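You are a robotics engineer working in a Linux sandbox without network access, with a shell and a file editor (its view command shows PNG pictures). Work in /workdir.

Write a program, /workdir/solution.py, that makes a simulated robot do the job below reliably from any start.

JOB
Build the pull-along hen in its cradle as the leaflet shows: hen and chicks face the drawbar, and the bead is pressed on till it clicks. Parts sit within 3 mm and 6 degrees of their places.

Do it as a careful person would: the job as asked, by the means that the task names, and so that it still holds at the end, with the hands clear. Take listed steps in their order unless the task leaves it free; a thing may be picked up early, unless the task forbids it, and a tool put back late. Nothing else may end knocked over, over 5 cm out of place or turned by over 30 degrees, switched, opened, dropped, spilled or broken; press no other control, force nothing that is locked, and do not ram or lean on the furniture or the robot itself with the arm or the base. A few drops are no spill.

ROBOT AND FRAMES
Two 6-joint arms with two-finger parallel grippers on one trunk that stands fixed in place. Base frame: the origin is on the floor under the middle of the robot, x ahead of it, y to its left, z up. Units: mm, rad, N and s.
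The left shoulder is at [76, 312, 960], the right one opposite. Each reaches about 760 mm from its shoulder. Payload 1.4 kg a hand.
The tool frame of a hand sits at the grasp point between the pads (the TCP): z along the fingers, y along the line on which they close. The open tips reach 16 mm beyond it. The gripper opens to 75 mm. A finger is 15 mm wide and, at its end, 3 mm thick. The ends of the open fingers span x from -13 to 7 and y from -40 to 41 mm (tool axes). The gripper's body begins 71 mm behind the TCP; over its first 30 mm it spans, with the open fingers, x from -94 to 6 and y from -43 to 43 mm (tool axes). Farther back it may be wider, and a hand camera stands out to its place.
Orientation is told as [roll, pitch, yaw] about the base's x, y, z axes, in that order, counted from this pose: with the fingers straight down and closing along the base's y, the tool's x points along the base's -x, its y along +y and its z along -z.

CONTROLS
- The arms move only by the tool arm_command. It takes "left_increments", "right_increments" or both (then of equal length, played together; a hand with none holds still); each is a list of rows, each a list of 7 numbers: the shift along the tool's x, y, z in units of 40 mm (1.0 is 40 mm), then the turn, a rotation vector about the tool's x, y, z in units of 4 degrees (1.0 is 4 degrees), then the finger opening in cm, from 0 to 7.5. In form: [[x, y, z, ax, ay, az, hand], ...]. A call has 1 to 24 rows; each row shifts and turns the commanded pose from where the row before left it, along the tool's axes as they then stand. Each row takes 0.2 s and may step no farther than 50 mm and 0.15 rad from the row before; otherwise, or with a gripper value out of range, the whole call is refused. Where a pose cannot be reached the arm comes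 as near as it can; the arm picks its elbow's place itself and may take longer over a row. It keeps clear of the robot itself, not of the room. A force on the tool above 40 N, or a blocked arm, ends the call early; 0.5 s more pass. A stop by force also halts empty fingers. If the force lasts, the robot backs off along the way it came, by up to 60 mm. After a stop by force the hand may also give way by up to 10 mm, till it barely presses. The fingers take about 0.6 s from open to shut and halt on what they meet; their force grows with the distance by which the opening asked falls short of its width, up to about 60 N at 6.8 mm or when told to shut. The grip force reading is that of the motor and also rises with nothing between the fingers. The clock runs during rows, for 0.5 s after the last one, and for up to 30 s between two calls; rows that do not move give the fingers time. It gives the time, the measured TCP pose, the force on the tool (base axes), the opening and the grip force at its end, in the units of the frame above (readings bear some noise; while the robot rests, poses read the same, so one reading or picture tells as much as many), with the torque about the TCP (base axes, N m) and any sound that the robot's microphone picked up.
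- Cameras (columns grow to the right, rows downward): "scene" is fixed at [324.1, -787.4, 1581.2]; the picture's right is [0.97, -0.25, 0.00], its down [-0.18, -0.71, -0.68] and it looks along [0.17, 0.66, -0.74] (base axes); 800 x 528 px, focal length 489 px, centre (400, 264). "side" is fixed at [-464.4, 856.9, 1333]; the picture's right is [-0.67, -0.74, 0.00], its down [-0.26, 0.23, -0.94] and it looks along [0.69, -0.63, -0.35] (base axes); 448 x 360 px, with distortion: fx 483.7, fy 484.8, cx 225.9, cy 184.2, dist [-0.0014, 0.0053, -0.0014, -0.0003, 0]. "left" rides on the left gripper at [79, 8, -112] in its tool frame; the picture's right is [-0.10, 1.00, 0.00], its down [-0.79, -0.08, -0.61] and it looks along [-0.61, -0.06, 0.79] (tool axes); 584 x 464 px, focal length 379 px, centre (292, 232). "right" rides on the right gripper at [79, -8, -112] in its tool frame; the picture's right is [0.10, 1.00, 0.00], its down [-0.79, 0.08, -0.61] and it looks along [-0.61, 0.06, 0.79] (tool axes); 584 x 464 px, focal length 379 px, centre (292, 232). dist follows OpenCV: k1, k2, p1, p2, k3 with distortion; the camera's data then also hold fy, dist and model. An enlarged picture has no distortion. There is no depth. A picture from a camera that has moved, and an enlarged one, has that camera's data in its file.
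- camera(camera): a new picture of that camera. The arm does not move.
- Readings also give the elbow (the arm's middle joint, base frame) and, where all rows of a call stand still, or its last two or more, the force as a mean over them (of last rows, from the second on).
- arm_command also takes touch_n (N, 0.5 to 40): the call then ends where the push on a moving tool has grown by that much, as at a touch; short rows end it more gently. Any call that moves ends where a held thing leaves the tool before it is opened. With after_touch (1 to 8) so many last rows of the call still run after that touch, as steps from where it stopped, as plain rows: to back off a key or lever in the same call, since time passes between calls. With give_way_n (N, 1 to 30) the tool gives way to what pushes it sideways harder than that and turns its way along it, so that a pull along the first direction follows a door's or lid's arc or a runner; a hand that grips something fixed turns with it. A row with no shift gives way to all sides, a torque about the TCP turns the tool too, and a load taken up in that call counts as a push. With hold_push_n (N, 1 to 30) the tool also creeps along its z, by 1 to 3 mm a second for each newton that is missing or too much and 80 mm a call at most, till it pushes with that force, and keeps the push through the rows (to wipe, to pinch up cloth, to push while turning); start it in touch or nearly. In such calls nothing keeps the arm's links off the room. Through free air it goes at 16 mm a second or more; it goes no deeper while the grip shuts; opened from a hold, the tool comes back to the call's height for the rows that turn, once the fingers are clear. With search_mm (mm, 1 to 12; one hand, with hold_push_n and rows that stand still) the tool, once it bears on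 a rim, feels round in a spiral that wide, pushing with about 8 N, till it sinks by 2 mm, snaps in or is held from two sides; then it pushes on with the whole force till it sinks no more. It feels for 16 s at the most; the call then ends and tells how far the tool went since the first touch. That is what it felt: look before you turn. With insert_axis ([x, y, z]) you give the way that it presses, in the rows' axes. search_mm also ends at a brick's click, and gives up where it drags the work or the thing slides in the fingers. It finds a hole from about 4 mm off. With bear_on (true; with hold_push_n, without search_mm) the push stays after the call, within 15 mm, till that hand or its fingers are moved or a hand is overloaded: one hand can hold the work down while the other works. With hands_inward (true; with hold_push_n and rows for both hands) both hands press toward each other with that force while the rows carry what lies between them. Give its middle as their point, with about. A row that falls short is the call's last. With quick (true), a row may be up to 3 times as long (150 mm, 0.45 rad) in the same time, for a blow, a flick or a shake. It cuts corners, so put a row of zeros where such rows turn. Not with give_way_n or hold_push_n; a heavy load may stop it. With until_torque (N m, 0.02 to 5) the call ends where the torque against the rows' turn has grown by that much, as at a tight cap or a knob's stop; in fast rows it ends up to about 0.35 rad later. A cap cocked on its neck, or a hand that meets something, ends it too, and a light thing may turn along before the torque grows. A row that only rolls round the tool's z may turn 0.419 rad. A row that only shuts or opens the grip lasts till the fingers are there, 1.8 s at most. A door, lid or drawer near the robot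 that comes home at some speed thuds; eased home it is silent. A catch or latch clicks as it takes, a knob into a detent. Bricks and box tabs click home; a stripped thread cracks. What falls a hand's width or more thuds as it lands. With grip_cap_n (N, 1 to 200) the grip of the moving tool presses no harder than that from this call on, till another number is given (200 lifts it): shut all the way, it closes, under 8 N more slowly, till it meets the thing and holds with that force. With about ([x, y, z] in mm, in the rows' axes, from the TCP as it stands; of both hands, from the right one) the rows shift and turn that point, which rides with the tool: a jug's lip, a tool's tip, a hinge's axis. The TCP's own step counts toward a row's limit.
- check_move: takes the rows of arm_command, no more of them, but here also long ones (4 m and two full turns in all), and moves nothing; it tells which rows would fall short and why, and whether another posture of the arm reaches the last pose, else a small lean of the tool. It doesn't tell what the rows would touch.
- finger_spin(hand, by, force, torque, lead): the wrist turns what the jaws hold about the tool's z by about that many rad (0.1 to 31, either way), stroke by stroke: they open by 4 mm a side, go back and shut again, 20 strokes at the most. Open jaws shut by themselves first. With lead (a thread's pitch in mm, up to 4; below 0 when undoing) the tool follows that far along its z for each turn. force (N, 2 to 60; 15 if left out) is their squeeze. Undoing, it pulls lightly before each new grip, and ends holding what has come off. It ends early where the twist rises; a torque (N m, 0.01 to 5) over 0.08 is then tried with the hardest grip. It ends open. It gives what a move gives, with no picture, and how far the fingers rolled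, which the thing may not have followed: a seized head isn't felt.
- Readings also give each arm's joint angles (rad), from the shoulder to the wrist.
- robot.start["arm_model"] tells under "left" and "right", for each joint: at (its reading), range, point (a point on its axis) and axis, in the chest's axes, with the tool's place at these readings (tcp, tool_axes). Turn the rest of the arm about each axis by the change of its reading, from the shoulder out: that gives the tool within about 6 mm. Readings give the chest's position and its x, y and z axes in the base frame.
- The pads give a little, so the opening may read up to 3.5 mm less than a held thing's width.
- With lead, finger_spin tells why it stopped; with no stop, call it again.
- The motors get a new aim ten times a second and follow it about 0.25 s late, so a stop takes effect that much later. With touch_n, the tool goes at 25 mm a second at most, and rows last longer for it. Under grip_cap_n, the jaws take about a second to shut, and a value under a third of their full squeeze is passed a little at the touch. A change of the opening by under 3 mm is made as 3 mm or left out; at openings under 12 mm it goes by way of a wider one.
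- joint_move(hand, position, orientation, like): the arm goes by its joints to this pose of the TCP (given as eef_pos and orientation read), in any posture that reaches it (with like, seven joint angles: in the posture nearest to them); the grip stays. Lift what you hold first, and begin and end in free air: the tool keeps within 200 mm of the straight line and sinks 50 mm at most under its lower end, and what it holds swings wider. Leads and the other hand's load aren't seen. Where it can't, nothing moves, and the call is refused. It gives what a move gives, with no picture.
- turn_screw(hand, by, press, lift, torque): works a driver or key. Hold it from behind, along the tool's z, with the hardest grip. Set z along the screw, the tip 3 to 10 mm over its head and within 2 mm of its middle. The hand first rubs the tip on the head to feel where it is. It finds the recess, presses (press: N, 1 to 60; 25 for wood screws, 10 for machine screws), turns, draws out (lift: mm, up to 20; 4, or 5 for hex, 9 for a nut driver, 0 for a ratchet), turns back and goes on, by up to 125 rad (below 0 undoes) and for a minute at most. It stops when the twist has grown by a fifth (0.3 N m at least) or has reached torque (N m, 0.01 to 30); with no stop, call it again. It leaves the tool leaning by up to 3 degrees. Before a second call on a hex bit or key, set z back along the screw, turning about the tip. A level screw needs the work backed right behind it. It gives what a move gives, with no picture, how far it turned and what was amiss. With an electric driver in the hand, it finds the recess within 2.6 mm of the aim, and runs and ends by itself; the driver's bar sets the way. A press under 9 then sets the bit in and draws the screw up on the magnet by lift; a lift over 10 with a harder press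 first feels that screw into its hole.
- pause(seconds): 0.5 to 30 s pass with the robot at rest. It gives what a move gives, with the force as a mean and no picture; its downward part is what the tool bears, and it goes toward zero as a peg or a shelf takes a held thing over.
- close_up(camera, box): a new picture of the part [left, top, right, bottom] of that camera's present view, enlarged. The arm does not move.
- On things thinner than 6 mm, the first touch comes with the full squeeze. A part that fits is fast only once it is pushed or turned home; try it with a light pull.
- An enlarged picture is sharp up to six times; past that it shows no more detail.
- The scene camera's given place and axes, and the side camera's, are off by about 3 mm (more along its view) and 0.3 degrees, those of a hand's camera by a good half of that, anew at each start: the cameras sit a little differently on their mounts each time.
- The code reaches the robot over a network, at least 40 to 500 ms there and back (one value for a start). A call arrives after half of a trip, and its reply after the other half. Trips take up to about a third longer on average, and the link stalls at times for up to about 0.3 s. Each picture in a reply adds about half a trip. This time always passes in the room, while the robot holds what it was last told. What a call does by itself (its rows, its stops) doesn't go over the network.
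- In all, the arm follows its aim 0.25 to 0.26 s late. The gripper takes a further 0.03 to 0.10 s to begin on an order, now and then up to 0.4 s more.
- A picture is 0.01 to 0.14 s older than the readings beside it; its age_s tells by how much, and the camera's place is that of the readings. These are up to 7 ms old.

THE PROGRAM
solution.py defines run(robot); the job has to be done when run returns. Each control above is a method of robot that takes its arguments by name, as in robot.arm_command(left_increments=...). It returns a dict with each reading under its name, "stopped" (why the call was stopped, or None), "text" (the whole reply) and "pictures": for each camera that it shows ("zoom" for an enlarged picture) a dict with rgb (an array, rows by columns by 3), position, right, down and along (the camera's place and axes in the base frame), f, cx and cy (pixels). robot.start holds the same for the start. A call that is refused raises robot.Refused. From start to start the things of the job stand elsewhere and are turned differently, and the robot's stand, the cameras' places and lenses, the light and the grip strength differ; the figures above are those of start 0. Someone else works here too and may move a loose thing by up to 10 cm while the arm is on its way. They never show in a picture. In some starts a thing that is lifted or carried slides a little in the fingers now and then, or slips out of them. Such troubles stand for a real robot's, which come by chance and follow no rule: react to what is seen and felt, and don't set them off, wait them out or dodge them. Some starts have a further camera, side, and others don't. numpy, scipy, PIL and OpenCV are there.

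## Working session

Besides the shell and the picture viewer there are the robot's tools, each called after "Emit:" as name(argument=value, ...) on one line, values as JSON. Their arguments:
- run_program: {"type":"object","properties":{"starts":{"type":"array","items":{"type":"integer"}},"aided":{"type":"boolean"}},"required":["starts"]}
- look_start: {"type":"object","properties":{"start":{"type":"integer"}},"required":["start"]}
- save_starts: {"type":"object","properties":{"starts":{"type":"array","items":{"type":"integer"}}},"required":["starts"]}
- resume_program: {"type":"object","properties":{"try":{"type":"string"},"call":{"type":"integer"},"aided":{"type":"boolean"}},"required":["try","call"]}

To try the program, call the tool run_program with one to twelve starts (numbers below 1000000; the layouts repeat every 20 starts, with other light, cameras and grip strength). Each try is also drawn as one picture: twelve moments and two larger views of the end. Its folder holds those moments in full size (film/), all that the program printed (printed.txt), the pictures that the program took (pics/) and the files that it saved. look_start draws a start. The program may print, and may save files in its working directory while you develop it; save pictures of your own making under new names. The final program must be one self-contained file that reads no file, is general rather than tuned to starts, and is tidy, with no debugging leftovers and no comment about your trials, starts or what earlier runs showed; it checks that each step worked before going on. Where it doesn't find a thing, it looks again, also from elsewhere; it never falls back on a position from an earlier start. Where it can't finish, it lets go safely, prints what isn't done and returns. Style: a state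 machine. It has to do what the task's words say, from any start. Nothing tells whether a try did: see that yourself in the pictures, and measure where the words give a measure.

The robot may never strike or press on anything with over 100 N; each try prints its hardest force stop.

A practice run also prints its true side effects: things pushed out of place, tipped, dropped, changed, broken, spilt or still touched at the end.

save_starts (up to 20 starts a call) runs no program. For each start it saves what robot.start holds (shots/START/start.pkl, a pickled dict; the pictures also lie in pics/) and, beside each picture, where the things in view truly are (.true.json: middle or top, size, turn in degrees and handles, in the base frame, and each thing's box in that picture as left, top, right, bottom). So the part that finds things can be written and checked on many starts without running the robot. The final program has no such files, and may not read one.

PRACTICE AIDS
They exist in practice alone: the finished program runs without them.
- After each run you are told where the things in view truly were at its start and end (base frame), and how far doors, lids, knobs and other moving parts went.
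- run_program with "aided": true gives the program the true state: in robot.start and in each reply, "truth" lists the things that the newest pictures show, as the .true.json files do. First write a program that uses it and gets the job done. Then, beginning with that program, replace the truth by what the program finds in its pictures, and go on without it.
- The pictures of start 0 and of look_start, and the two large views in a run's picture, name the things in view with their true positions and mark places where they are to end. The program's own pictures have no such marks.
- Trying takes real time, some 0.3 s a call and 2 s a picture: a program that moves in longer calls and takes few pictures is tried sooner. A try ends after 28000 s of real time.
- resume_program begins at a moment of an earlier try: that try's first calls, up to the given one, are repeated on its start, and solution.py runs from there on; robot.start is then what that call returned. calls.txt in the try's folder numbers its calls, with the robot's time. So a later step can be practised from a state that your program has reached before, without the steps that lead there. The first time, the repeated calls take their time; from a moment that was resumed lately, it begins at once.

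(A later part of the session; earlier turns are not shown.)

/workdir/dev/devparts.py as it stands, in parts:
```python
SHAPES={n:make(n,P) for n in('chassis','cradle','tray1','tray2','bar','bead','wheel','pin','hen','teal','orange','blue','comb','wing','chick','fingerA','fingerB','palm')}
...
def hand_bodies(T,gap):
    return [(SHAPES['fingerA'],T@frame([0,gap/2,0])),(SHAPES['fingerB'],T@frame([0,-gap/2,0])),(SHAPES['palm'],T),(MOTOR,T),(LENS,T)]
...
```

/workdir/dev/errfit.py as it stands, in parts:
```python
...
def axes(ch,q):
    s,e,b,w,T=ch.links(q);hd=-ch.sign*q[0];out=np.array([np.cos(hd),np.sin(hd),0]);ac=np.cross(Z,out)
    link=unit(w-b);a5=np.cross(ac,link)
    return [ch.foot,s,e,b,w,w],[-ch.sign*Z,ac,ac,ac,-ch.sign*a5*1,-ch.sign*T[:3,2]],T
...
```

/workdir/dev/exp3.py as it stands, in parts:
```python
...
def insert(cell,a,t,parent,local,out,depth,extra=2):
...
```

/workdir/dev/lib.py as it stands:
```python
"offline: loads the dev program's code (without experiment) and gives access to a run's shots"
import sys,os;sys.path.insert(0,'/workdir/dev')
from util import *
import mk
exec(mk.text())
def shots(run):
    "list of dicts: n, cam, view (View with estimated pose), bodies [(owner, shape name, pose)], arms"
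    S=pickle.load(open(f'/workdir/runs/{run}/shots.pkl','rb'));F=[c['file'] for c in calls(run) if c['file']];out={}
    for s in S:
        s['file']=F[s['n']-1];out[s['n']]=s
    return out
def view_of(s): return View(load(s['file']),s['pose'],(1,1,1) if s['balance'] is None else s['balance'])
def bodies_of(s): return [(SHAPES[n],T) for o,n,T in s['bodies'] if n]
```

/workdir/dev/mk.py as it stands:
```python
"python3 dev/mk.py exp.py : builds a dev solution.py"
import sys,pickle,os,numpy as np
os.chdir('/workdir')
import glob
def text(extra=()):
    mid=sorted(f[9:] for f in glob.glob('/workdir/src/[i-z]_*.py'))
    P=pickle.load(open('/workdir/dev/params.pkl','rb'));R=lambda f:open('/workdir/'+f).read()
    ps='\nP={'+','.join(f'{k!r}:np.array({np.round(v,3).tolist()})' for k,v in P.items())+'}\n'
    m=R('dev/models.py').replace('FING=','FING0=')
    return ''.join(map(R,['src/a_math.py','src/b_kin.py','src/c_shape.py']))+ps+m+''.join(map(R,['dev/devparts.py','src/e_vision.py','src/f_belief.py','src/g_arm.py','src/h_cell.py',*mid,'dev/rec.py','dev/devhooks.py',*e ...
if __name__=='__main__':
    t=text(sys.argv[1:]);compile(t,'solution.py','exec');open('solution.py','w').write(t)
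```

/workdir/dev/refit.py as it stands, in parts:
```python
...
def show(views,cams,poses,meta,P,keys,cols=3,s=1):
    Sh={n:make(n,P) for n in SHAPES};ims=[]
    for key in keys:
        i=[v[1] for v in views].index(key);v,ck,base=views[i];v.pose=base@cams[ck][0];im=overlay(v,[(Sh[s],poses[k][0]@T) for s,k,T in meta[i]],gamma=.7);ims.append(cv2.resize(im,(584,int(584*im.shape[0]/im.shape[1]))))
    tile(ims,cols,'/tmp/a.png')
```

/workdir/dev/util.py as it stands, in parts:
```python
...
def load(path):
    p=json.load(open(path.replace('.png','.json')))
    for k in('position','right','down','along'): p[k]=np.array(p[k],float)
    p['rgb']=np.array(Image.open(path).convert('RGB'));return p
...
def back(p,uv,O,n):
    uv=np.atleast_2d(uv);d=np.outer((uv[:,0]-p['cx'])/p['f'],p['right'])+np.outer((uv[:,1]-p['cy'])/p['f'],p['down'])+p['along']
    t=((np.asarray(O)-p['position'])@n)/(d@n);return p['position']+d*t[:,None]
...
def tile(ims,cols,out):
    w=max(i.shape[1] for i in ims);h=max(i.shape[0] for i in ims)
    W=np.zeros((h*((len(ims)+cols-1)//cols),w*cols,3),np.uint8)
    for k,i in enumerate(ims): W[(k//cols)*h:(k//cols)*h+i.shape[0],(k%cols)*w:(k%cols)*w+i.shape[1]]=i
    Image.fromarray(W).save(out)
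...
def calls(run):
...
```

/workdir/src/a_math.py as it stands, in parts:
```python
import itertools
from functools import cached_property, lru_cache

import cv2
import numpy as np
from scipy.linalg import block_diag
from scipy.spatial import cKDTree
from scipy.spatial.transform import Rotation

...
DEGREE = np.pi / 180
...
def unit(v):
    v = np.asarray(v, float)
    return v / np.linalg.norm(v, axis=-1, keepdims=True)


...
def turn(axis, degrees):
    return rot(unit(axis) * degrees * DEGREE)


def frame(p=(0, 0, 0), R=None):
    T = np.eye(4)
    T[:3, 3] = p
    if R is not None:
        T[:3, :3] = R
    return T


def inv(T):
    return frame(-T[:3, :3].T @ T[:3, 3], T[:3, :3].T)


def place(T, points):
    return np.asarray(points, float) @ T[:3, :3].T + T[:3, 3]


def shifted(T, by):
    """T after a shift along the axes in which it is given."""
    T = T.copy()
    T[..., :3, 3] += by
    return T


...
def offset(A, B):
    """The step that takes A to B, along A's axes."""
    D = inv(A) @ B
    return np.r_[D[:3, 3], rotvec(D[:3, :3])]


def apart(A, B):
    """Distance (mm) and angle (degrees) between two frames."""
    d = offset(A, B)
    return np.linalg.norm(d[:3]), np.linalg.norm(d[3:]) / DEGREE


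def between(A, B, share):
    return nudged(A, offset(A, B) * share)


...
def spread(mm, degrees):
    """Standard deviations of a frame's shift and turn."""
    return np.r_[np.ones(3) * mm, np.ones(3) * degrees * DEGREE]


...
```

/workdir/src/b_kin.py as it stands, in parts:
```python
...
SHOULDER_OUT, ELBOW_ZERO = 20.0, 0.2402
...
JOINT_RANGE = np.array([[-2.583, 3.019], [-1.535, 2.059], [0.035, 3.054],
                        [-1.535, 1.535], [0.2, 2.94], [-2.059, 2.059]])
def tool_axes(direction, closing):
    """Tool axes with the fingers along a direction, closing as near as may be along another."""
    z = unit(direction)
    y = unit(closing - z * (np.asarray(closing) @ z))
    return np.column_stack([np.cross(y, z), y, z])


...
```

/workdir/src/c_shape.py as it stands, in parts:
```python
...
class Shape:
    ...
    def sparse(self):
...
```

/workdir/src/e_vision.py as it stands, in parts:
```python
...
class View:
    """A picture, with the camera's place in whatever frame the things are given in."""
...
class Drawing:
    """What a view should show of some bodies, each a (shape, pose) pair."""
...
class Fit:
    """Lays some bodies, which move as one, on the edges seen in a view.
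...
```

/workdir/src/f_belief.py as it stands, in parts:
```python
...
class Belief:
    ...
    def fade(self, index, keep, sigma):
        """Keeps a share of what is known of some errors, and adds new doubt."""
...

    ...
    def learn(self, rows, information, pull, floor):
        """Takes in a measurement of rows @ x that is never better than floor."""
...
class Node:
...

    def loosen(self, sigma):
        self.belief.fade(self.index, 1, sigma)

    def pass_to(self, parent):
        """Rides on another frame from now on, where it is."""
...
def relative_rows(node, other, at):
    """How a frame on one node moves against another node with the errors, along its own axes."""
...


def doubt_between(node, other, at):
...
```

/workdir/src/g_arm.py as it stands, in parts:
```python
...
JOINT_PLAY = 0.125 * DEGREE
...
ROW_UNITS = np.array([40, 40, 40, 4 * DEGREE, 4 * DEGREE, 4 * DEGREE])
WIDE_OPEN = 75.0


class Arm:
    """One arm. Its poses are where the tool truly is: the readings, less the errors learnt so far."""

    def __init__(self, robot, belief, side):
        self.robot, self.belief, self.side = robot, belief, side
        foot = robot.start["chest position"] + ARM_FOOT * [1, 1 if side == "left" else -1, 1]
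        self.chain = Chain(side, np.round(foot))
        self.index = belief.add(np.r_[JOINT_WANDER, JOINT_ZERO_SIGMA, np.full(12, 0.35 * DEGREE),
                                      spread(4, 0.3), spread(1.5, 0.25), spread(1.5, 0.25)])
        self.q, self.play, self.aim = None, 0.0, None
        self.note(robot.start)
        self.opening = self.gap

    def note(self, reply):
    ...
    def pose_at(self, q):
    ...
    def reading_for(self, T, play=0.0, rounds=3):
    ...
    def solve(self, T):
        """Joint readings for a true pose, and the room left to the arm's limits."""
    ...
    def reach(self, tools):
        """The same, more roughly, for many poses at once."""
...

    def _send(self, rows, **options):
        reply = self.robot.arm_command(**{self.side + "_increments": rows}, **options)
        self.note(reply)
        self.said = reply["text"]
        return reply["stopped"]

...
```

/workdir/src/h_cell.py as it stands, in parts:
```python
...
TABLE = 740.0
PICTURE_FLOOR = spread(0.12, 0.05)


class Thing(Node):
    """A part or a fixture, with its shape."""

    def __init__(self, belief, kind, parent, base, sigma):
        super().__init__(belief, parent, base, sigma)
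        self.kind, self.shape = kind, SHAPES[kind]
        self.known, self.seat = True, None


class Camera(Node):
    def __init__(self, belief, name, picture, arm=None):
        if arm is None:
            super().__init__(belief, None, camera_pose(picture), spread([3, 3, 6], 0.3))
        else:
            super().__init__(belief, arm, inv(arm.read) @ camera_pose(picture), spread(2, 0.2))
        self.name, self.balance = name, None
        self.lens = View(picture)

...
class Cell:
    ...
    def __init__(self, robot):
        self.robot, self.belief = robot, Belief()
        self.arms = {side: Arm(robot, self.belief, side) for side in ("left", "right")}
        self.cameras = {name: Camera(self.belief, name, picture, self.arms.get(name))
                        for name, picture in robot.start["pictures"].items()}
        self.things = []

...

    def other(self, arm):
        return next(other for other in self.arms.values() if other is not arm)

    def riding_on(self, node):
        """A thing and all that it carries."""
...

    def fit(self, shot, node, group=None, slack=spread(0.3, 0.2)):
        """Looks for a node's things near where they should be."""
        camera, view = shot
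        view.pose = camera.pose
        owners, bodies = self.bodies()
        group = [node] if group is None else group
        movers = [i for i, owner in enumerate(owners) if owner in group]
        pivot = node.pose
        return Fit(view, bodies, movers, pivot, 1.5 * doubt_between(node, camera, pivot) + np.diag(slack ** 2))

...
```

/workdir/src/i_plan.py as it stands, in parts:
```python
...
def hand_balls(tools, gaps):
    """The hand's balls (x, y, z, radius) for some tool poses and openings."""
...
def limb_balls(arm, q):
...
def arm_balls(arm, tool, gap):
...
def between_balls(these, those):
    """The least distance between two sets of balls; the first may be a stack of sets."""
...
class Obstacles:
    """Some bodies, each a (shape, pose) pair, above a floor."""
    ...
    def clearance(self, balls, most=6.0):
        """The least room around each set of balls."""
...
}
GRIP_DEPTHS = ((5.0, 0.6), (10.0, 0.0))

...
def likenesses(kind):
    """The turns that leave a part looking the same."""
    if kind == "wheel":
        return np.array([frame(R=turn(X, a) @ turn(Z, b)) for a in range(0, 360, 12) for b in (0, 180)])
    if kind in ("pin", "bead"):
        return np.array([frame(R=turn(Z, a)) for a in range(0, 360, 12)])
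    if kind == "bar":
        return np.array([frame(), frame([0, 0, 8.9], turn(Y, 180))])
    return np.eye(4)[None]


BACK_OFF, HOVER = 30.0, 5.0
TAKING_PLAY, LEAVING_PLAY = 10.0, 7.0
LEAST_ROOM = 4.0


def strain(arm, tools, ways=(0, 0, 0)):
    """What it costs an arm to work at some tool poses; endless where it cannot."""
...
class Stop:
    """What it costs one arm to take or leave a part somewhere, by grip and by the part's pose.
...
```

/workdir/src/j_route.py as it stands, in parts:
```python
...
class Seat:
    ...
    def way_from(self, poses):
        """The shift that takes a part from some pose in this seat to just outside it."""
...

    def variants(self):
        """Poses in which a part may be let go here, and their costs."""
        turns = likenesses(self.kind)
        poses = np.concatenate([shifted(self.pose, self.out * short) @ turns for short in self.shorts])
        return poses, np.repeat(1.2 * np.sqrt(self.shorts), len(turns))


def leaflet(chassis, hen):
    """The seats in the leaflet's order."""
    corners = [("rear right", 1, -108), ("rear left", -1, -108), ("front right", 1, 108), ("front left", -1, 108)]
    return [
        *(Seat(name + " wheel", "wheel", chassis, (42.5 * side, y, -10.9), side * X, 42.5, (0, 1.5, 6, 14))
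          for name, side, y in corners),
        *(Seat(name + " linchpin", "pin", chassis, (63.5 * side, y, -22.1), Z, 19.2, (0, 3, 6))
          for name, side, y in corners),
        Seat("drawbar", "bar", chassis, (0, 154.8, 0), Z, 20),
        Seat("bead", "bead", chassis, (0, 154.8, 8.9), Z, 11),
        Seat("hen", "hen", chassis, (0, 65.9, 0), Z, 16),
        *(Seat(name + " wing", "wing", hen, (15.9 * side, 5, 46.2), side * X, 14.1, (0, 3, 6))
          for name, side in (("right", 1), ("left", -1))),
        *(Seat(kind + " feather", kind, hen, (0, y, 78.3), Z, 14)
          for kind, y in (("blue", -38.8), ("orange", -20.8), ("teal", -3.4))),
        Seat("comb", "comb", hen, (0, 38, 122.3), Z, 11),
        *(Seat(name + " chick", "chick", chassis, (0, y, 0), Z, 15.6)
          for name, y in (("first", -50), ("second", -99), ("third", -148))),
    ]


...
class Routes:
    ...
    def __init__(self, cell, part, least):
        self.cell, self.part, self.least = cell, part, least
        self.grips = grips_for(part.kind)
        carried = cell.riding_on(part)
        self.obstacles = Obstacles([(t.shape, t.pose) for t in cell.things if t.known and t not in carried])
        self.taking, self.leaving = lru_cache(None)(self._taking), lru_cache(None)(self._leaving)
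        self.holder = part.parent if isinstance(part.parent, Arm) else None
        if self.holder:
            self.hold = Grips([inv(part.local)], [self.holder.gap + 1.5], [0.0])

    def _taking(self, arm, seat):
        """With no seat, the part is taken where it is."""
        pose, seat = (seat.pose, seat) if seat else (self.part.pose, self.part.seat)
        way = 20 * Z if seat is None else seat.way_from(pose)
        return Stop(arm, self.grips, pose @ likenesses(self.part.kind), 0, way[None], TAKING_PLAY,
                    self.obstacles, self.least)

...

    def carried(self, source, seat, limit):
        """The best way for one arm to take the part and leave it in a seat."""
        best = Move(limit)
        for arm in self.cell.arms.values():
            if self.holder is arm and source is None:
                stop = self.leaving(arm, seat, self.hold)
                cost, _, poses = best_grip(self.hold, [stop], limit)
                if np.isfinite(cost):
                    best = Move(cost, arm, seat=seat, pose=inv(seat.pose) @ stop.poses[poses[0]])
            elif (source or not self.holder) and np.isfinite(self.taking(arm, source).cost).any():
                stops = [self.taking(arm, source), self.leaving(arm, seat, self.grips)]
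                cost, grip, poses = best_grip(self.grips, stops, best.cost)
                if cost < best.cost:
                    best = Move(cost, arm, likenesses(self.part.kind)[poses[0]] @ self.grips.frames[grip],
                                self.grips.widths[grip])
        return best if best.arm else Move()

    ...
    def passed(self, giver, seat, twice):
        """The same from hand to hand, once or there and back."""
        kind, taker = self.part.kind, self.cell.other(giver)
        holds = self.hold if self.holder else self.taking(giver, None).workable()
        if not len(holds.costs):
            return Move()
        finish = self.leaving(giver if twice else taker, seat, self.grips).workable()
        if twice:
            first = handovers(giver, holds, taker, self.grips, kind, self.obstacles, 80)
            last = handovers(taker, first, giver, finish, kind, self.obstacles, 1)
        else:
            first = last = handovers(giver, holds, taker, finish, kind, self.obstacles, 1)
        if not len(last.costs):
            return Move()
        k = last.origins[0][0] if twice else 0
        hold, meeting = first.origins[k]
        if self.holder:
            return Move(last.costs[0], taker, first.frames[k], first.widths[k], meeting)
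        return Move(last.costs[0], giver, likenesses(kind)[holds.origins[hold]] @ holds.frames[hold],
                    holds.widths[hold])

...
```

View /workdir/start0/pics/000_scene.png

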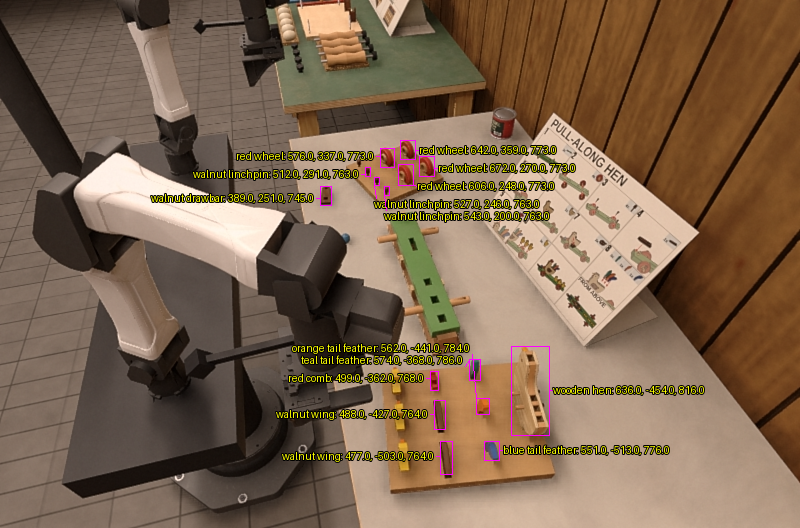

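```bash
cd /workdir && cat dev/util.py; ls runs; ls runs/010_start7 runs/010_start7/pics | head -30; python3 -c "
import pickle,numpy as np
np.set_printoptions(precision=1,suppress=True,linewidth=200)
P=pickle.load(open('dev/params.pkl','rb'))
for k,v in P.items(): print(k, np.round(v,1).tolist())
"
```

```text
import json,glob,pickle,numpy as np,cv2
from PIL import Image
np.set_printoptions(precision=2,suppress=True,linewidth=200)
NAMES=['ch0','ch1','ch2','ch3','hen','bar','fa','fb','wa','wb','ca','cb','wh','pin']
def load(path):
    p=json.load(open(path.replace('.png','.json')))
    for k in('position','right','down','along'): p[k]=np.array(p[k],float)
    p['rgb']=np.array(Image.open(path).convert('RGB'));return p
def zoom(st,n): return load(sorted(glob.glob(f'/workdir/runs/006_start{st}/pics/*_zoom.png'))[NAMES.index(n)])
def proj(p,P):
    q=np.asarray(P,float)-p['position'];z=q@p['along']
    return np.stack([p['cx']+p['f']*(q@p['right'])/z,p['cy']+p['f']*(q@p['down'])/z],-1)
def back(p,uv,O,n):
    uv=np.atleast_2d(uv);d=np.outer((uv[:,0]-p['cx'])/p['f'],p['right'])+np.outer((uv[:,1]-p['cy'])/p['f'],p['down'])+p['along']
    t=((np.asarray(O)-p['position'])@n)/(d@n);return p['position']+d*t[:,None]
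def rect(p,O,a,b,ar,br,s=6,grid=10,gamma=.8):
    A=np.arange(ar[0],ar[1],1/s);B=np.arange(br[1],br[0],-1/s)
    P=np.asarray(O)+A[None,:,None]*np.asarray(a)+B[:,None,None]*np.asarray(b)
    uv=(proj(p,P)-.5).astype(np.float32)
    im=cv2.remap(p['rgb'],uv[...,0],uv[...,1],cv2.INTER_CUBIC)
    im=(255*(im/255.)**gamma).astype(np.uint8);o=im.copy()
    for x in range(int(np.ceil(ar[0]/grid))*grid,int(ar[1])+1,grid):
        u=int(round((x-ar[0])*s));cv2.line(o,(u,0),(u,im.shape[0]),(0,255,255),1)
    for y in range(int(np.ceil(br[0]/grid))*grid,int(br[1])+1,grid):
        v=int(round((br[1]-y)*s));cv2.line(o,(0,v),(im.shape[1],v),(0,255,255),1)
    im=cv2.addWeighted(im,.72,o,.28,0)
    for x in range(int(np.ceil(ar[0]/grid))*grid,int(ar[1])+1,grid): cv2.putText(im,str(x),(int((x-ar[0])*s)+2,12),0,.38,(255,255,0),1)
    for y in range(int(np.ceil(br[0]/grid))*grid,int(br[1])+1,grid): cv2.putText(im,str(y),(2,int((br[1]-y)*s)-2),0,.38,(255,255,0),1)
    return im
def tile(ims,cols,out):
    w=max(i.shape[1] for i in ims);h=max(i.shape[0] for i in ims)
    W=np.zeros((h*((len(ims)+cols-1)//cols),w*cols,3),np.uint8)
    for k,i in enumerate(ims): W[(k//cols)*h:(k//cols)*h+i.shape[0],(k%cols)*w:(k%cols)*w+i.shape[1]]=i
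    Image.fromarray(W).save(out)
def truth(st):
    d={}
    for x in json.load(open(f'/workdir/shots/{st%20}/pics/000_scene.true.json'))['things']: d.setdefault(x['name'],[]).append(x)
    return d
def Rz(a):
    a=np.radians(a);return np.array([[np.cos(a),-np.sin(a),0],[np.sin(a),np.cos(a),0],[0,0,1]])
import sys;sys.path.insert(0,'/workdir/src')
def calls(run):
    "list of (name, kw, reply, tag, picture-with-rgb or None)"
    log=pickle.load(open(f'/workdir/runs/{run}/calls.pkl','rb'));files=[f for f in sorted(glob.glob(f'/workdir/runs/{run}/pics/*.png'),key=lambda f:int(f.split('/')[-1].split('_')[0])) if not f.split('/')[-1].startswith('000')]
    out=[];k=0;last=None
    for name,kw,r,tag,n in log:
        if 'left_eef_pos' in r: last=r
        f=None
        if name in('camera','close_up'): f=files[k];k+=1
        out.append(dict(name=name,kw=kw,r=r,state=last,tag=tag,file=f))
    return out
002_start0
003_start2
004_start2
005_start2
006_start11
006_start13
006_start15
006_start2
006_start5
006_start7
007_start2
008_start2
009_start2
009_start7
010_start7
runs/010_start7:
calls.pkl
calls.txt
film
film.png
log.txt
pics
printed.txt
shots.pkl
solution.py

runs/010_start7/pics:
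000_left.json
000_left.png
000_right.json
000_right.png
000_scene.json
000_scene.png
000_side.json
000_side.png
002_left.json
002_left.png
005_left.json
005_left.png
007_left.json
007_left.png
011_right.json
011_right.png
014_right.json
014_right.png
ch [29.0, 174.8, -174.9, 21.9, 1.0]
slot_hen [65.9, 13.3, 42.6, 0.9]
slot_chick [-50.0, -99.0, -148.0, 14.6, 18.5, 0.9]
axle [108.0, -108.0, -10.9, 8.0, 72.9, 1.9, 63.5, 3.3]
post [154.8, 9.9, 9.7, 4.0, 19.9, 1.0]
cradle [31.3, 194.5, -57.2, -48.4, 19.3, 186.8, 161.7, -14.4, 24.0, -62.0, 8.0, 38.0, -10.0]
wheel [28.0, 7.0, 2.0, 14.1, 12.0, 0.3, 8.5, 1.3]
pin [6.5, 19.2, 34.2, 2.0, 3.0, 1.0, 1.0]
bar [[14.0, -15.8], [11.9, 42.1], [10.4, 48.1], [6.0, 52.6], [-0.0, 54.1]]
barh [8.9, 0.3, 10.9, 0.3, 42.3, 4.0, 0.3]
bead [[6.0, 0.0], [9.5, 3.0], [11.0, 7.5], [11.5, 12.0], [11.0, 16.5], [9.5, 21.0], [6.0, 24.0]]
teal [[7.4, 1.5], [6.8, 15.2], [8.3, 31.3], [8.1, 41.5], [4.2, 51.7], [-2.8, 60.7], [-6.7, 60.0], [-11.3, 49.6], [-12.7, 39.5], [-10.6, 28.1], [-8.0, 17.1], [-7.3, 9.1], [-8.0, 1.5]]
orange [[7.8, 1.5], [5.2, 16.9], [3.5, 32.0], [-0.5, 43.1], [-8.2, 51.6], [-19.5, 56.8], [-22.6, 54.4], [-22.3, 44.4], [-19.8, 34.2], [-13.8, 23.7], [-10.0, 16.0], [-8.2, 9.6], [-7.8, 1.5]]
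blue [[6.2, 1.5], [3.5, 12.6], [-0.2, 23.5], [-3.8, 30.8], [-10.7, 38.1], [-21.1, 41.7], [-32.3, 39.8], [-33.6, 36.1], [-29.5, 28.8], [-24.3, 22.5], [-13.9, 14.5], [-9.9, 8.0], [-9.0, 1.5]]
comb [[13.8, 1.0], [19.5, 9.4], [17.3, 15.4], [12.3, 16.4], [7.4, 12.5], [5.2, 20.5], [0.4, 23.4], [-4.6, 20.4], [-6.7, 12.6], [-11.6, 16.5], [-16.7, 15.5], [-18.6, 9.3], [-13.4, 1.0]]
chick [[9.7, 1.0], [17.6, 6.2], [18.9, 16.2], [15.9, 24.5], [18.2, 33.8], [18.7, 37.7], [14.4, 44.4], [6.7, 46.5], [-0.3, 42.9], [-3.1, 35.6], [-2.2, 26.5], [-11.0, 23.5], [-21.2, 26.6], [-18.9, 16.6], [-16.9, 8.3], [-11.7, 1.0]]
chickx [7.0, 1.0, 10.4, 37.2, 1.5]
wing [[27.8, -6.5], [28.4, 3.4], [21.4, 14.5], [7.4, 17.6], [-12.4, 11.7], [-29.6, 12.6], [-22.9, -4.2], [-11.7, -15.5], [5.3, -18.0], [20.3, -14.5]]
wingx [5.0, 1.0, 13.0, 4.3, 0.5]
hen [[27.5, 1.0], [26.2, 10.7], [40.0, 18.6], [51.9, 33.5], [57.9, 52.5], [57.9, 71.7], [55.8, 88.5], [59.7, 98.9], [59.0, 113.3], [52.9, 122.6], [26.9, 122.0], [21.8, 110.3], [18.7, 95.2], [11.7, 83.4], [1.5, 78.6], [-59.0, 78.0], [-58.3, 53.3], [-52.2, 33.4], [-40.1, 18.3], [-26.2, 10.5], [-28.3, 1.0]]
henx [10.4, 5.3, 0.9, 18.0, -8.0, 46.6, 3.5, 25.0, 1.3, 45.1, 105.0, 3.0]
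sock [38.0, -3.4, -20.8, -38.8, 10.8]
beak [[59.0, 112.5], [72.7, 105.3], [59.8, 99.7], [4.0, 0.0]]
wattle [[59.6, 98.7], [63.3, 97.5], [66.5, 89.6], [61.9, 84.4], [56.3, 88.1], [3.0, 0.0]]
tray1 [-105.3, 94.8, -142.0, 48.1, 16.8]
tray2 [-244.4, 26.0, -111.5, 98.4, 21.9]
lay2 [[0.8, -6.3], [-74.1, 77.5], [-74.1, 9.5], [-74.2, -57.4], [-149.1, 69.2], [-149.1, 3.4], [-149.1, -72.5], [-219.1, 64.6], [-219.1, -3.3], [-219.1, -71.3]]
layw [-0.5, 1.5, 0.0]
finger [[16.0, -3.9, 6.7, 0.0, 2.8], [11.0, -8.6, 6.7, 0.0, 3.6], [6.0, -13.1, 6.7, 0.0, 4.6], [-5.0, -23.2, 6.7, 0.5, 6.3], [-15.0, -32.1, 6.7, 1.1, 9.1], [-25.0, -41.0, 6.7, 1.8, 13.5], [-35.0, -51.6, 6.7, 2.4, 17.6], [-45.0, -68.0, 6.7, 2.9, 21.8], [-50.0, -86.7, 6.7, 3.3, 23.8], [-58.0, -94.0, 6.7, 3.7, 27.0]]
ten_feather [11.0, 14.0, 1.5, 2.0]
ten_comb [11.4, 10.9, 1.4, 1.9]
ten_chick [17.2, 15.6, 1.5, 1.8]
ten_hen [41.5, 16.0, 1.5, 2.0, 6.2]
cbeak [[18.1, 38.2], [24.9, 34.9], [18.0, 32.4], [3.0, 0.0]]
flat [4.9, 0.7]
```

```bash
cd /workdir && grep '#' runs/010_start7/log.txt | awk '{print $1,$2,$3,$5,$7,$9,$NF}' | head -90 | column -c 200; cd dev; python3 -c "
from lib import *
C=calls('010_start7')
p=[c for c in C if c['name']=='camera'][0]['r']
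print(p.keys(), {k:v for k,v in list(p['pictures'].values())[0].items()})
p=load('/workdir/start0/pics/000_scene.png')
for z in (960,940,920): print(z,back(p,[(245,443),(229,134),(63,484)],[0,0,z],np.array([0,0,1.])))
print(back(p,[(586,346),(482,230),(660,308)],[0,0,740],np.array([0,0,1.])))
print(len(HAND),{k:len(s.cloud) for k,s in SHAPES.items()})
"; cat /tmp/p1.txt /tmp/p2.txt | grep -c .; grep '!!' /tmp/p?.txt
```

```text
dict_keys(['stopped', 'text', 'taken', 'truth', 'pictures']) {'position': array([357.9, 124.3, 971.3]), 'right': array([0.65, 0.76, 0.01]), 'down': array([ 0.46, -0.4 ,  0.79]), 'along': array([ 0.6 , -0.51, -0.61]), 'f': 379.0, 'cx': 292.0, 'cy': 232.0, 'age_s': 0.041}
960 [[ 194.63 -487.41  960.  ]
 [ 189.21  257.75  960.  ]
 [ -22.84 -483.88  960.  ]]
940 [[ 190.46 -477.76  940.  ]
 [ 184.87  291.4   940.  ]
 [ -34.01 -474.11  940.  ]]
920 [[ 186.29 -468.1   920.  ]
 [ 180.53  325.05  920.  ]
 [ -45.18 -464.34  920.  ]]
[[ 826.73 -349.63  740.  ]
 [ 745.7    24.52  740.  ]
 [1030.06 -302.15  740.  ]]
295 {'chassis': 22403, 'cradle': 23503, 'tray1': 23267, 'tray2': 34938, 'bar': 1719, 'bead': 945, 'wheel': 4060, 'pin': 612, 'hen': 18550, 'teal': 1307, 'orange': 1298, 'blue': 1174, 'comb': 956, 'wing': 1745, 'chick': 2018, 'fingerA': 3707, 'fingerB': 3682, 'palm': 8275}
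19
/tmp/p1.txt:6 L.R.11 L.2 L.7 L.1 R(6)7 R.3 L(6)6 L.2 L.4 L.1 R.4 !!.inf RL.15 !!.inf RLR.19 RLR.20 R.6 R.1 R.1 R.1 54s
/tmp/p2.txt:15 L.R.11 L.2 L.6 L.1 R(6)6 R.2 L(6)6 L.2 L.4 L.1 R.4 !!.inf RL.15 !!.inf RLR.18 RLR.20 R.6 R.1 R.1 R.1 57sbash: column: command not found
```

```bash
cd /workdir && python3 - <<'EOF'
import re
def sub(path, old, new, count=1):
    s=open(path).read(); assert old in s, (path, old); open(path,'w').write(s.replace(old,new,count))
# belief
sub('src/f_belief.py','''    def loosen(self, sigma):
        self.belief.fade(self.index, 1, sigma)
''','''    def loosen(self, sigma):
        self.base, self.belief.x[self.index] = self.local, 0
        self.belief.fade(self.index, 1, sigma)
''')
# arm
sub('src/g_arm.py','''WIDE_OPEN = 75.0

''','''WIDE_OPEN = 75.0


class Setback(Exception):
    """A step did not go as planned."""

''')
sub('src/g_arm.py','''        self.q, self.play, self.aim = None, 0.0, None
''','''        self.q, self.play, self.aim, self.other = None, 0.0, None, None
        self.heard = ""
''')
s=open('src/g_arm.py').read()
i=s.index('    def _send(');s=s[:i]+'''    def _send(self, steps, **options):
        rows = [[*(step / ROW_UNITS), self.opening / 10] for step in steps]
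        reply = self.robot.arm_command(**{self.side + "_increments": rows}, **options)
        self.note(reply)
        self.other.note(reply)
        self.heard += reply["text"]
        if reply["stopped"]:
            self.aim = None
            raise Setback(f"the {self.side} arm was stopped: {reply['stopped']}")

    def drive(self, readings, pace=30.0, pressing=False):
        """Moves through poses given as readings, by at most pace mm a row, and comes to rest.

        While pressing, the next move starts from the pose that was asked for, not the one reached.
        """
        here, steps = self.read if self.aim is None else self.aim, []
        for goal in readings:
            distance, angle = apart(here, goal)
            count = int(max(1, np.ceil(max(distance / pace, angle / min(8.0, pace / 4)))))
            way = [between(here, goal, k / count) for k in range(count + 1)]
            steps += [offset(a, b) for a, b in zip(way, way[1:])]
            here = goal
        steps += [np.zeros(6)] * 2
        for first in range(0, len(steps), 24):
            self._send(steps[first:first + 24])
        self.aim = here if pressing else None

    def go(self, *poses, **how):
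        """Moves in straight lines, taking up the play of the first joint where it turns back."""
        readings, play = [], self.play
        heading = self.q[0] - play
        for T in poses:
            wanted = self.solve(T)[0][0]
            if abs(wanted - heading) > 0.35 * JOINT_PLAY:
                play, heading = JOINT_PLAY * np.sign(wanted - heading), wanted
            readings.append(self.reading_for(T, play))
        self.drive(readings, **how)

    def miss(self, T, point=(0, 0, 0)):
        """How far a point on the tool is from where it would be at T."""
        return place(self.pose, point) - place(T, point)

    def settle(self, T, point=(0, 0, 0), within=0.6, tries=5, pace=10.0):
        """Goes to a pose, and again as long as friction leaves the tool off it."""
        for _ in range(tries):
            if np.linalg.norm(self.miss(T, point)) < within and apart(self.pose, T)[1] < 1.5 * within:
                break
            self.go(T, pace=pace)
        return np.linalg.norm(self.miss(T, point))

    def relax(self):
        """Stops pressing."""
        if self.aim is not None:
            self.drive([self.read])

    def spread_to(self, opening):
        self.opening = float(np.clip(opening, 0, WIDE_OPEN))
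        self._send([np.zeros(6)], grip_cap_n=200)

    def shut(self, force):
        self.opening = 0.0
        self._send([np.zeros(6)], grip_cap_n=force)
        self._send([np.zeros(6)] * 2)
'''
open('src/g_arm.py','w').write(s)
# cell
sub('src/h_cell.py','''PICTURE_FLOOR = spread(0.12, 0.05)
''','''PICTURE_FLOOR = spread(0.12, 0.05)
STILL, SHIFTED = spread(0.3, 0.2), spread(3, 6)


def on_table(mm, degrees):
    """The spread of something that can only slide and turn on its base."""
    return spread([mm, mm, 0.03 * min(mm, 10)], [0.02, 0.02, degrees])
''')
sub('src/h_cell.py','''        self.known, self.seat = True, None
''','''        self.known, self.seat = True, None
        self.wander = SHIFTED
''')
sub('src/h_cell.py','spread([3, 3, 6], 0.3)','spread([3, 3, 6], 0.4)')
sub('src/h_cell.py','spread(2, 0.2))','spread(2, 0.3))')
sub('src/h_cell.py','''        self.cameras = {name''','''        self.arms["left"].other, self.arms["right"].other = self.arms["right"], self.arms["left"]
        self.cameras = {name''')
sub('src/h_cell.py','''    def other(self, arm):
        return next(other for other in self.arms.values() if other is not arm)

''','')
s=open('src/h_cell.py').read()
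i=s.index('    def fit(');s=s[:i]+'''    def fit(self, shot, node, slack=STILL):
        """Looks for a node, with what it carries, near where it should be."""
        camera, view = shot
        view.pose = camera.pose
        owners, bodies = self.bodies()
        group = self.riding_on(node) if isinstance(node, Thing) else [node]
        movers = [i for i, owner in enumerate(owners) if owner in group]
        pivot = node.pose
        return Fit(view, bodies, movers, pivot, 1.5 * doubt_between(node, camera, pivot) + np.diag(slack ** 2))

    def measure(self, shot, node):
        """Fits a node in a picture and learns from it.

        Tells whether it was found there, or None if too little of it would show.
        """
        fit = self.fit(shot, node)
        if fit.expected < 15:
            return None
        if fit.support < 0.88 and isinstance(node, Thing):
            wider = self.fit(shot, node, node.wander)
            if wider.support > max(fit.support + 0.08, 0.72) and wider.count > fit.count:
                node.loosen(node.wander)
                fit = wider
        if fit.support < 0.65:
            return False
        self.belief.learn(relative_rows(node, shot[0], fit.start), fit.information, fit.pull, PICTURE_FLOOR)
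        return True
'''
open('src/h_cell.py','w').write(s)
# routes
sub('src/j_route.py','self.cell.other(giver)','giver.other')
sub('src/j_route.py','''        self.taking, self.leaving = lru_cache(None)(self._taking), lru_cache(None)(self._leaving)
''','''        self.stops = {}
''')
s=open('src/j_route.py').read()
i=s.index('    def _taking(');j=s.index('    def carried(')
s=s[:i]+'''    def taking(self, arm, seat):
        """With no seat, the part is taken where it is."""
        if (arm, seat) not in self.stops:
            pose, home = (seat.pose, seat) if seat else (self.part.pose, self.part.seat)
            self.stops[arm, seat] = Stop(arm, self.grips, pose @ likenesses(self.part.kind), 0,
                                         way_out(home, pose), TAKING_PLAY, self.obstacles, self.least)
        return self.stops[arm, seat]

    def leaving(self, arm, seat, grips):
        if (arm, seat, grips) not in self.stops:
            poses, costs = seat.variants(leaning=grips is not self.grips)
            self.stops[arm, seat, grips] = Stop(arm, grips, poses, costs, seat.way_from(poses), LEAVING_PLAY,
                                                self.obstacles, self.least)
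        return self.stops[arm, seat, grips]

'''+s[j:]
i=s.index('    def variants(');j=s.index('def leaflet(')
s=s[:i]+'''    def variants(self, leaning):
        """Poses in which a part may be let go here, and their costs."""
        leans = [(np.eye(3), 0.0)]
        if leaning:
            leans += [(turn(side * axis, 2.5), 2.5) for axis in np.eye(3) for side in (1, -1)]
        found = [(shifted(self.pose @ frame(R=lean), self.out * short) @ likeness, 1.2 * np.sqrt(short) + cost)
                 for short in self.shorts for lean, cost in leans for likeness in likenesses(self.kind)]
        return map(np.array, zip(*found))

    def error(self, pose):
        """How a part at some pose lies against this seat, as a step along the seat's axes."""
        relative = inv(self.pose) @ pose
        step = offset(np.eye(4), relative @ inv(nearest_likeness(self.kind, relative)))
        if self.kind in ROUND:
            step[3:] -= self.local_out * (step[3:] @ self.local_out)
        return step


def way_out(seat, pose):
    return 20 * Z if seat is None else seat.way_from(pose)


'''+s[j:]
open('src/j_route.py','w').write(s)
sub('src/i_plan.py','''    return np.eye(4)[None]

''','''    return np.eye(4)[None]


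def nearest_likeness(kind, pose):
    turns = likenesses(kind)
    return turns[(turns[:, :3, :3] * pose[:3, :3]).sum((1, 2)).argmax()]

''')
sub('src/i_plan.py','''GRIP_DEPTHS =''','''ROUND = ("wheel", "pin", "bead")
GRIP_DEPTHS =''')
sub('src/i_plan.py','if kind in ("pin", "bead"):','if kind in ROUND:')
sub('src/a_math.py','from scipy.spatial import cKDTree\n','from scipy.sparse.csgraph import dijkstra\nfrom scipy.spatial import cKDTree\nfrom scipy.spatial.distance import cdist\n')
sub('src/a_math.py','import itertools\n','import itertools\nfrom collections import Counter\nfrom enum import Enum, auto\n')
EOF
cat > src/k_travel.py <<'EOF'


# ---------------------------------------------------------------- travelling

TRAVEL_ROOM, AMPLE_ROOM = 14.0, 30.0
JOINT_LEVERS = np.array([480.0, 480.0, 350.0, 230.0, 180.0, 100.0])
TRUNK_FRONT, TRUNK_TOP = 200.0, 960.0


class Space:
    """The room that an arm, with its load, has among the things and beside the other arm."""

    def __init__(self, cell, arm):
        self.arm, other = arm, arm.other
        load = cell.riding_on(arm)[1:]
        self.load = np.concatenate([place(t.local, t.shape.sparse) for t in load] + [np.zeros((0, 3))])
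        self.obstacles = Obstacles([(t.shape, t.pose) for t in cell.things if t.known and t not in load]
                                   + hand_bodies(other.pose, other.gap))
        self.limbs = limb_balls(other, other.q) + [0, 0, 0, 15]

    def room(self, postures):
        """The tool's pose and the least clearance in each posture."""
        tools = np.array([self.arm.pose_at(q) for q in postures])
        hand = np.concatenate([hand_balls(tools, np.full(len(tools), self.arm.gap)),
                               [np.c_[place(T, self.load), np.ones(len(self.load))] for T in tools]], 1)
        balls = np.concatenate([hand, [limb_balls(self.arm, q) for q in postures]], 1)
        trunk = np.maximum(hand[..., 0] - TRUNK_FRONT, hand[..., 2] - TRUNK_TOP) - hand[..., 3]
        return tools, np.min([self.obstacles.clearance(balls, AMPLE_ROOM), between_balls(balls, self.limbs),
                              trunk.min(1)], 0)


def strides(tools, others):
    """Roughly how far a hand goes between tool poses."""
    turned = np.linalg.norm(tools[..., :3, :3] - others[..., :3, :3], axis=(-1, -2))
    return np.linalg.norm(tools[..., :3, 3] - others[..., :3, 3], axis=-1) + 60 * turned


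def detours(arm, q):
    """Postures that lead away from things."""
    tool = arm.pose_at(q)
    inward = unit((arm.chain.foot - tool[:3, 3]) * [1, 1, 0])
    poses = [shifted(tool @ frame(-back * Z), up * Z + near * inward)
             for back, up, near in ((0, 40, 0), (0, 80, 0), (0, 140, 0), (45, 0, 0), (90, 0, 0), (40, 50, 0),
                                    (50, 110, 0), (0, 50, 40), (0, 100, 80), (0, 15, 70))]
    postures, room = arm.reach(np.array(poses))
    return [*postures[room > 2], *(q - [0, lift, 0, 0, 0, 0] for lift in (0.15, 0.35))]


def find_way(space, start, goal):
    """Postures that lead from one to the other with room to spare, and the room at each."""
    ends, end_room = space.room([start, goal])

    def spare(postures):
        tools, room = space.room(postures)
        needed = np.minimum(TRAVEL_ROOM, (end_room + 0.12 * strides(tools[:, None], ends) - 0.6).min(1))
        return room, room >= needed

    random = np.random.default_rng(0)
    scattered = (start + (goal - start) * random.random((40, 1)) + random.normal(0, 0.25, (40, 6))
                 - [0, 0.3, 0, 0, 0, 0]).clip(JOINT_RANGE[:, 0] + 0.1, JOINT_RANGE[:, 1] - 0.1)
    vias = np.array([*detours(space.arm, start), *detours(space.arm, goal), *scattered])
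    nodes = np.vstack([start, goal, vias[spare(vias)[1] & (vias[:, 2] > ELBOW_ZERO + 0.1)]])
    cost, legs = cdist(nodes * JOINT_LEVERS, nodes * JOINT_LEVERS) + 30, {}
    while True:
        total, before = dijkstra(cost, indices=0, return_predecessors=True)
        if np.isinf(total[1]):
            return None
        route = [1]
        while route[0]:
            route.insert(0, before[route[0]])
        steps = list(zip(route, route[1:]))
        for a, b in (step for step in steps if step not in legs):
            postures = np.linspace(nodes[a], nodes[b], int(cost[a, b] / 16) + 2)[1:]
            room, enough = spare(postures)
            if not enough.all():
                cost[a, b] = cost[b, a] = np.inf
                break
            legs[a, b] = postures, room
        else:
            return [np.concatenate(part) for part in zip(*(legs[step] for step in steps))]


def follow(arm, postures, room, short):
    """Drives along a way, the slower the less room there is, and stops short of its end."""
    tools = np.array([arm.read] + [arm.chain.tool(q) for q in postures])
    rows = np.cumsum(strides(tools[1:], tools[:-1]) / np.clip(1.5 * room, 10, 45)).astype(int)
    far = np.nonzero(strides(tools[1:], tools[-1]) >= short)[0]
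    if len(far):
        kept = np.append(np.nonzero(np.diff(rows[:far[-1] + 1]))[0], far[-1])
        arm.drive(tools[kept + 1], pace=48)


def park(cell, arm):
    way = find_way(Space(cell, arm), arm.q, arm.home)
    if way is None:
        raise Setback(f"the {arm.side} arm has no way back")
    follow(arm, *way, 0)


def travel(cell, arm, goal, short=0.0):
    """Takes an arm to a tool pose. An idle arm that is in the way goes home first."""
    posture, room = arm.solve(goal)
    if room < -1:
        raise Setback(f"the {arm.side} arm cannot reach")
    other = arm.other
    idle = len(cell.riding_on(other)) == 1 and np.abs(other.q - other.home).max() > 0.1
    crowded = idle and between_balls(arm_balls(arm, goal, arm.gap), arm_balls(other, other.pose, other.gap)) < 50
    way = None if crowded else find_way(Space(cell, arm), arm.q, posture)
    if way is None and idle:
        park(cell, other)
        way = find_way(Space(cell, arm), arm.q, posture)
    if way is None:
        raise Setback(f"the {arm.side} arm has no clear way")
    follow(arm, *way, short)


# ---------------------------------------------------------------- choosing viewpoints

WINDOW = 70.0


def looking(eye, target):
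    return frame(eye, tool_axes(target - eye, -Z + 1e-3 * X))


def in_sight(cell, eye, target, things, unseen):
    """How well some things near a point show from an eye, 0 to 1."""
    lens = dict(rgb=np.zeros((64, 64, 3)), f=32 * np.linalg.norm(target - eye) / (0.7 * WINDOW), cx=32, cy=32)
    view = View(lens, looking(eye, target))
    owners, bodies = cell.bodies()
    everything = Drawing(view, bodies, [i for i, owner in enumerate(owners) if owner is not unseen])
    merit = 1.0
    for thing in things:
        group = [owners.index(t) for t in cell.riding_on(thing)]
        shown = np.isin(everything.owners[everything.face], group).sum()
        merit *= shown / max(np.count_nonzero(Drawing(view, bodies, group).face), 1)
    return merit


def crossing(rays, across):
    """How far rays are from running along any of some directions, 0 to 1."""
    return np.prod([np.linalg.norm(np.cross(rays, unit(a)), axis=-1) for a in across], 0) * np.ones(len(rays))


def viewpoint(cell, arm, target, things, across, distances=(200, 400)):
    """A tool pose from which an arm's camera sees things near a point well, and how well."""
    random, count = np.random.default_rng(0), 6000
    mount = cell.cameras[arm.side].local
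    aside = np.c_[random.uniform(-20, -8, count), random.uniform(-10, 10, count), np.zeros(count)] * DEGREE
    turns = Rotation.random(count, random_state=0)
    eyes = np.tile(np.eye(4), (count, 1, 1))
    eyes[:, :3, :3] = (turns * Rotation.from_rotvec(aside)).as_matrix()
    eyes[:, :3, 3] = target - turns.apply(Z) * random.uniform(*distances, (count, 1))
    tools = eyes @ inv(mount)
    effort = strain(arm, tools) + np.linalg.norm((arm.reach(tools)[0] - arm.q) * JOINT_LEVERS, axis=1) / 900
    far = np.linalg.norm(eyes[:, :3, 3] - target, axis=1)
    rays = unit(eyes[:, :3, 3] - target)
    hoped = crossing(rays, across) * np.exp(-effort / 12) * (distances[0] / far) ** 0.4 * (rays[:, 2] > 0.12)
    space, best = Space(cell, arm), (None, 0.0)
    for _ in range(60):
        k = hoped.argmax()
        if hoped[k] <= best[1]:
            break
        if space.room([arm.reach(tools[k])[0]])[1][0] > 25:
            merit = hoped[k] * in_sight(cell, eyes[k, :3, 3], target, things, arm)
            best = max(best, (tools[k], merit), key=lambda pair: pair[1])
            hoped[rays @ rays[k] > np.cos(12 * DEGREE)] = 0
        hoped[k] = 0
    return best
EOF
python3 - <<'EOF'
s=open('/workdir/src/g_arm.py').read()
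s=s.replace('        self.opening = self.gap\n','        self.opening, self.home = self.gap, self.q\n',1)
open('/workdir/src/g_arm.py','w').write(s)
EOF
grep '#' runs/010_start7/log.txt | awk '{printf "%s %s %s %s %s %s | ", $1,$2,$3,$5,$9,$NF} NR%4==0{print ""}' | head -24
```

```text
#1 left chassis 177 0.96 0.1s | #1 left tray1 138 1.00 0.1s | #1 left tray2 29 0.91 0.0s | #2 left chassis 122 0.99 0.1s | 
#2 left tray1 366 1.00 0.1s | #2 left tray2 0 0.00 0.0s | #3 left chassis 13 1.00 0.1s | #3 left tray1 386 0.97 0.2s | 
#3 left tray2 0 0.00 0.1s | #4 right chassis 265 0.96 0.1s | #4 right tray1 94 0.98 0.1s | #4 right tray2 0 0.00 0.0s | 
#5 right chassis 85 0.97 0.0s | #5 right tray1 0 0.00 0.0s | #5 right tray2 426 0.97 0.1s | #6 right chassis 23 0.96 0.1s | 
#6 right tray1 0 0.00 0.1s | #6 right tray2 464 0.96 0.1s | #27 right chassis 115 0.97 0.0s | #27 right tray1 0 0.00 0.0s | 
#27 right tray2 412 0.97 0.1s | #27 right chick 68 0.93 0.0s | #28 right chassis 92 0.99 0.0s | #28 right tray1 0 0.00 0.0s | 
#28 right tray2 357 0.96 0.1s | #28 right chick 84 0.94 0.0s | #29 right chassis 121 0.98 0.0s | #29 right tray1 0 0.00 0.0s | 
#29 right tray2 275 0.96 0.1s | #29 right chick 74 0.88 0.0s | #32 right chassis 111 0.98 0.0s | #32 right tray1 0 0.00 0.0s | 
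#32 right tray2 264 0.97 0.1s | #32 right chick 70 0.89 0.0s | #33 right chassis 100 0.96 0.0s | #33 right tray1 0 0.00 0.0s | 
#33 right tray2 260 0.97 0.1s | #33 right chick 77 0.88 0.0s | #34 right chassis 111 0.98 0.0s | #34 right tray1 0 0.00 0.0s | 
#34 right tray2 402 0.96 0.1s | #34 right chick 71 0.86 0.0s | #35 right chassis 97 0.98 0.0s | #35 right tray1 0 0.00 0.0s | 
#35 right tray2 402 0.96 0.1s | #35 right comb 30 1.00 0.0s | #36 right chassis 80 0.97 0.0s | #36 right tray1 0 0.00 0.0s | 
#36 right tray2 383 0.97 0.1s | #36 right comb 33 1.00 0.0s | #37 right chassis 90 0.99 0.0s | #37 right tray1 0 0.00 0.0s | 
#37 right tray2 343 0.95 0.1s | #37 right comb 61 1.00 0.0s | #40 right chassis 85 0.99 0.0s | #40 right tray1 0 0.00 0.0s | 
#40 right tray2 371 0.98 0.1s | #40 right comb 58 0.98 0.0s | #41 right chassis 78 0.99 0.0s | #41 right tray1 0 0.00 0.0s | 
#41 right tray2 395 0.97 0.1s | #41 right comb 35 0.53 0.0s | #42 right chassis 97 0.98 0.0s | #42 right tray1 0 0.00 0.0s | 
#42 right tray2 429 0.91 0.1s | #42 right comb 40 0.47 0.0s | #43 right chassis 32 0.97 0.0s | #43 right tray1 0 0.00 0.0s | 
#43 right tray2 486 0.90 0.1s | #43 right wing 36 0.95 0.0s | #44 right chassis 21 1.00 0.0s | #44 right tray1 0 0.00 0.0s | 
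#44 right tray2 493 0.87 0.1s | #44 right wing 22 1.00 0.0s | #45 right chassis 33 0.97 0.0s | #45 right tray1 0 0.00 0.0s | 
#45 right tray2 436 0.89 0.1s | #45 right wing 55 0.20 0.0s | #48 right chassis 23 0.26 0.0s | #48 right tray1 0 0.00 0.0s | 
#48 right tray2 485 0.26 0.1s | #48 right wing 52 0.11 0.0s | #49 right chassis 18 0.00 0.0s | #49 right tray1 0 0.00 0.0s | 
#49 right tray2 534 0.22 0.1s | #49 right wing 22 0.54 0.0s | #50 right chassis 33 0.71 0.0s | #50 right tray1 0 0.00 0.0s | 
#50 right tray2 490 0.20 0.1s | #50 right wing 36 0.41 0.0s | #51 right chassis 70 1.00 0.0s | #51 right tray1 0 0.00 0.0s | 
#51 right tray2 544 0.54 0.1s | #51 right teal 47 0.20 0.0s | #52 right chassis 55 1.00 0.0s | #52 right tray1 0 0.00 0.0s | 
```

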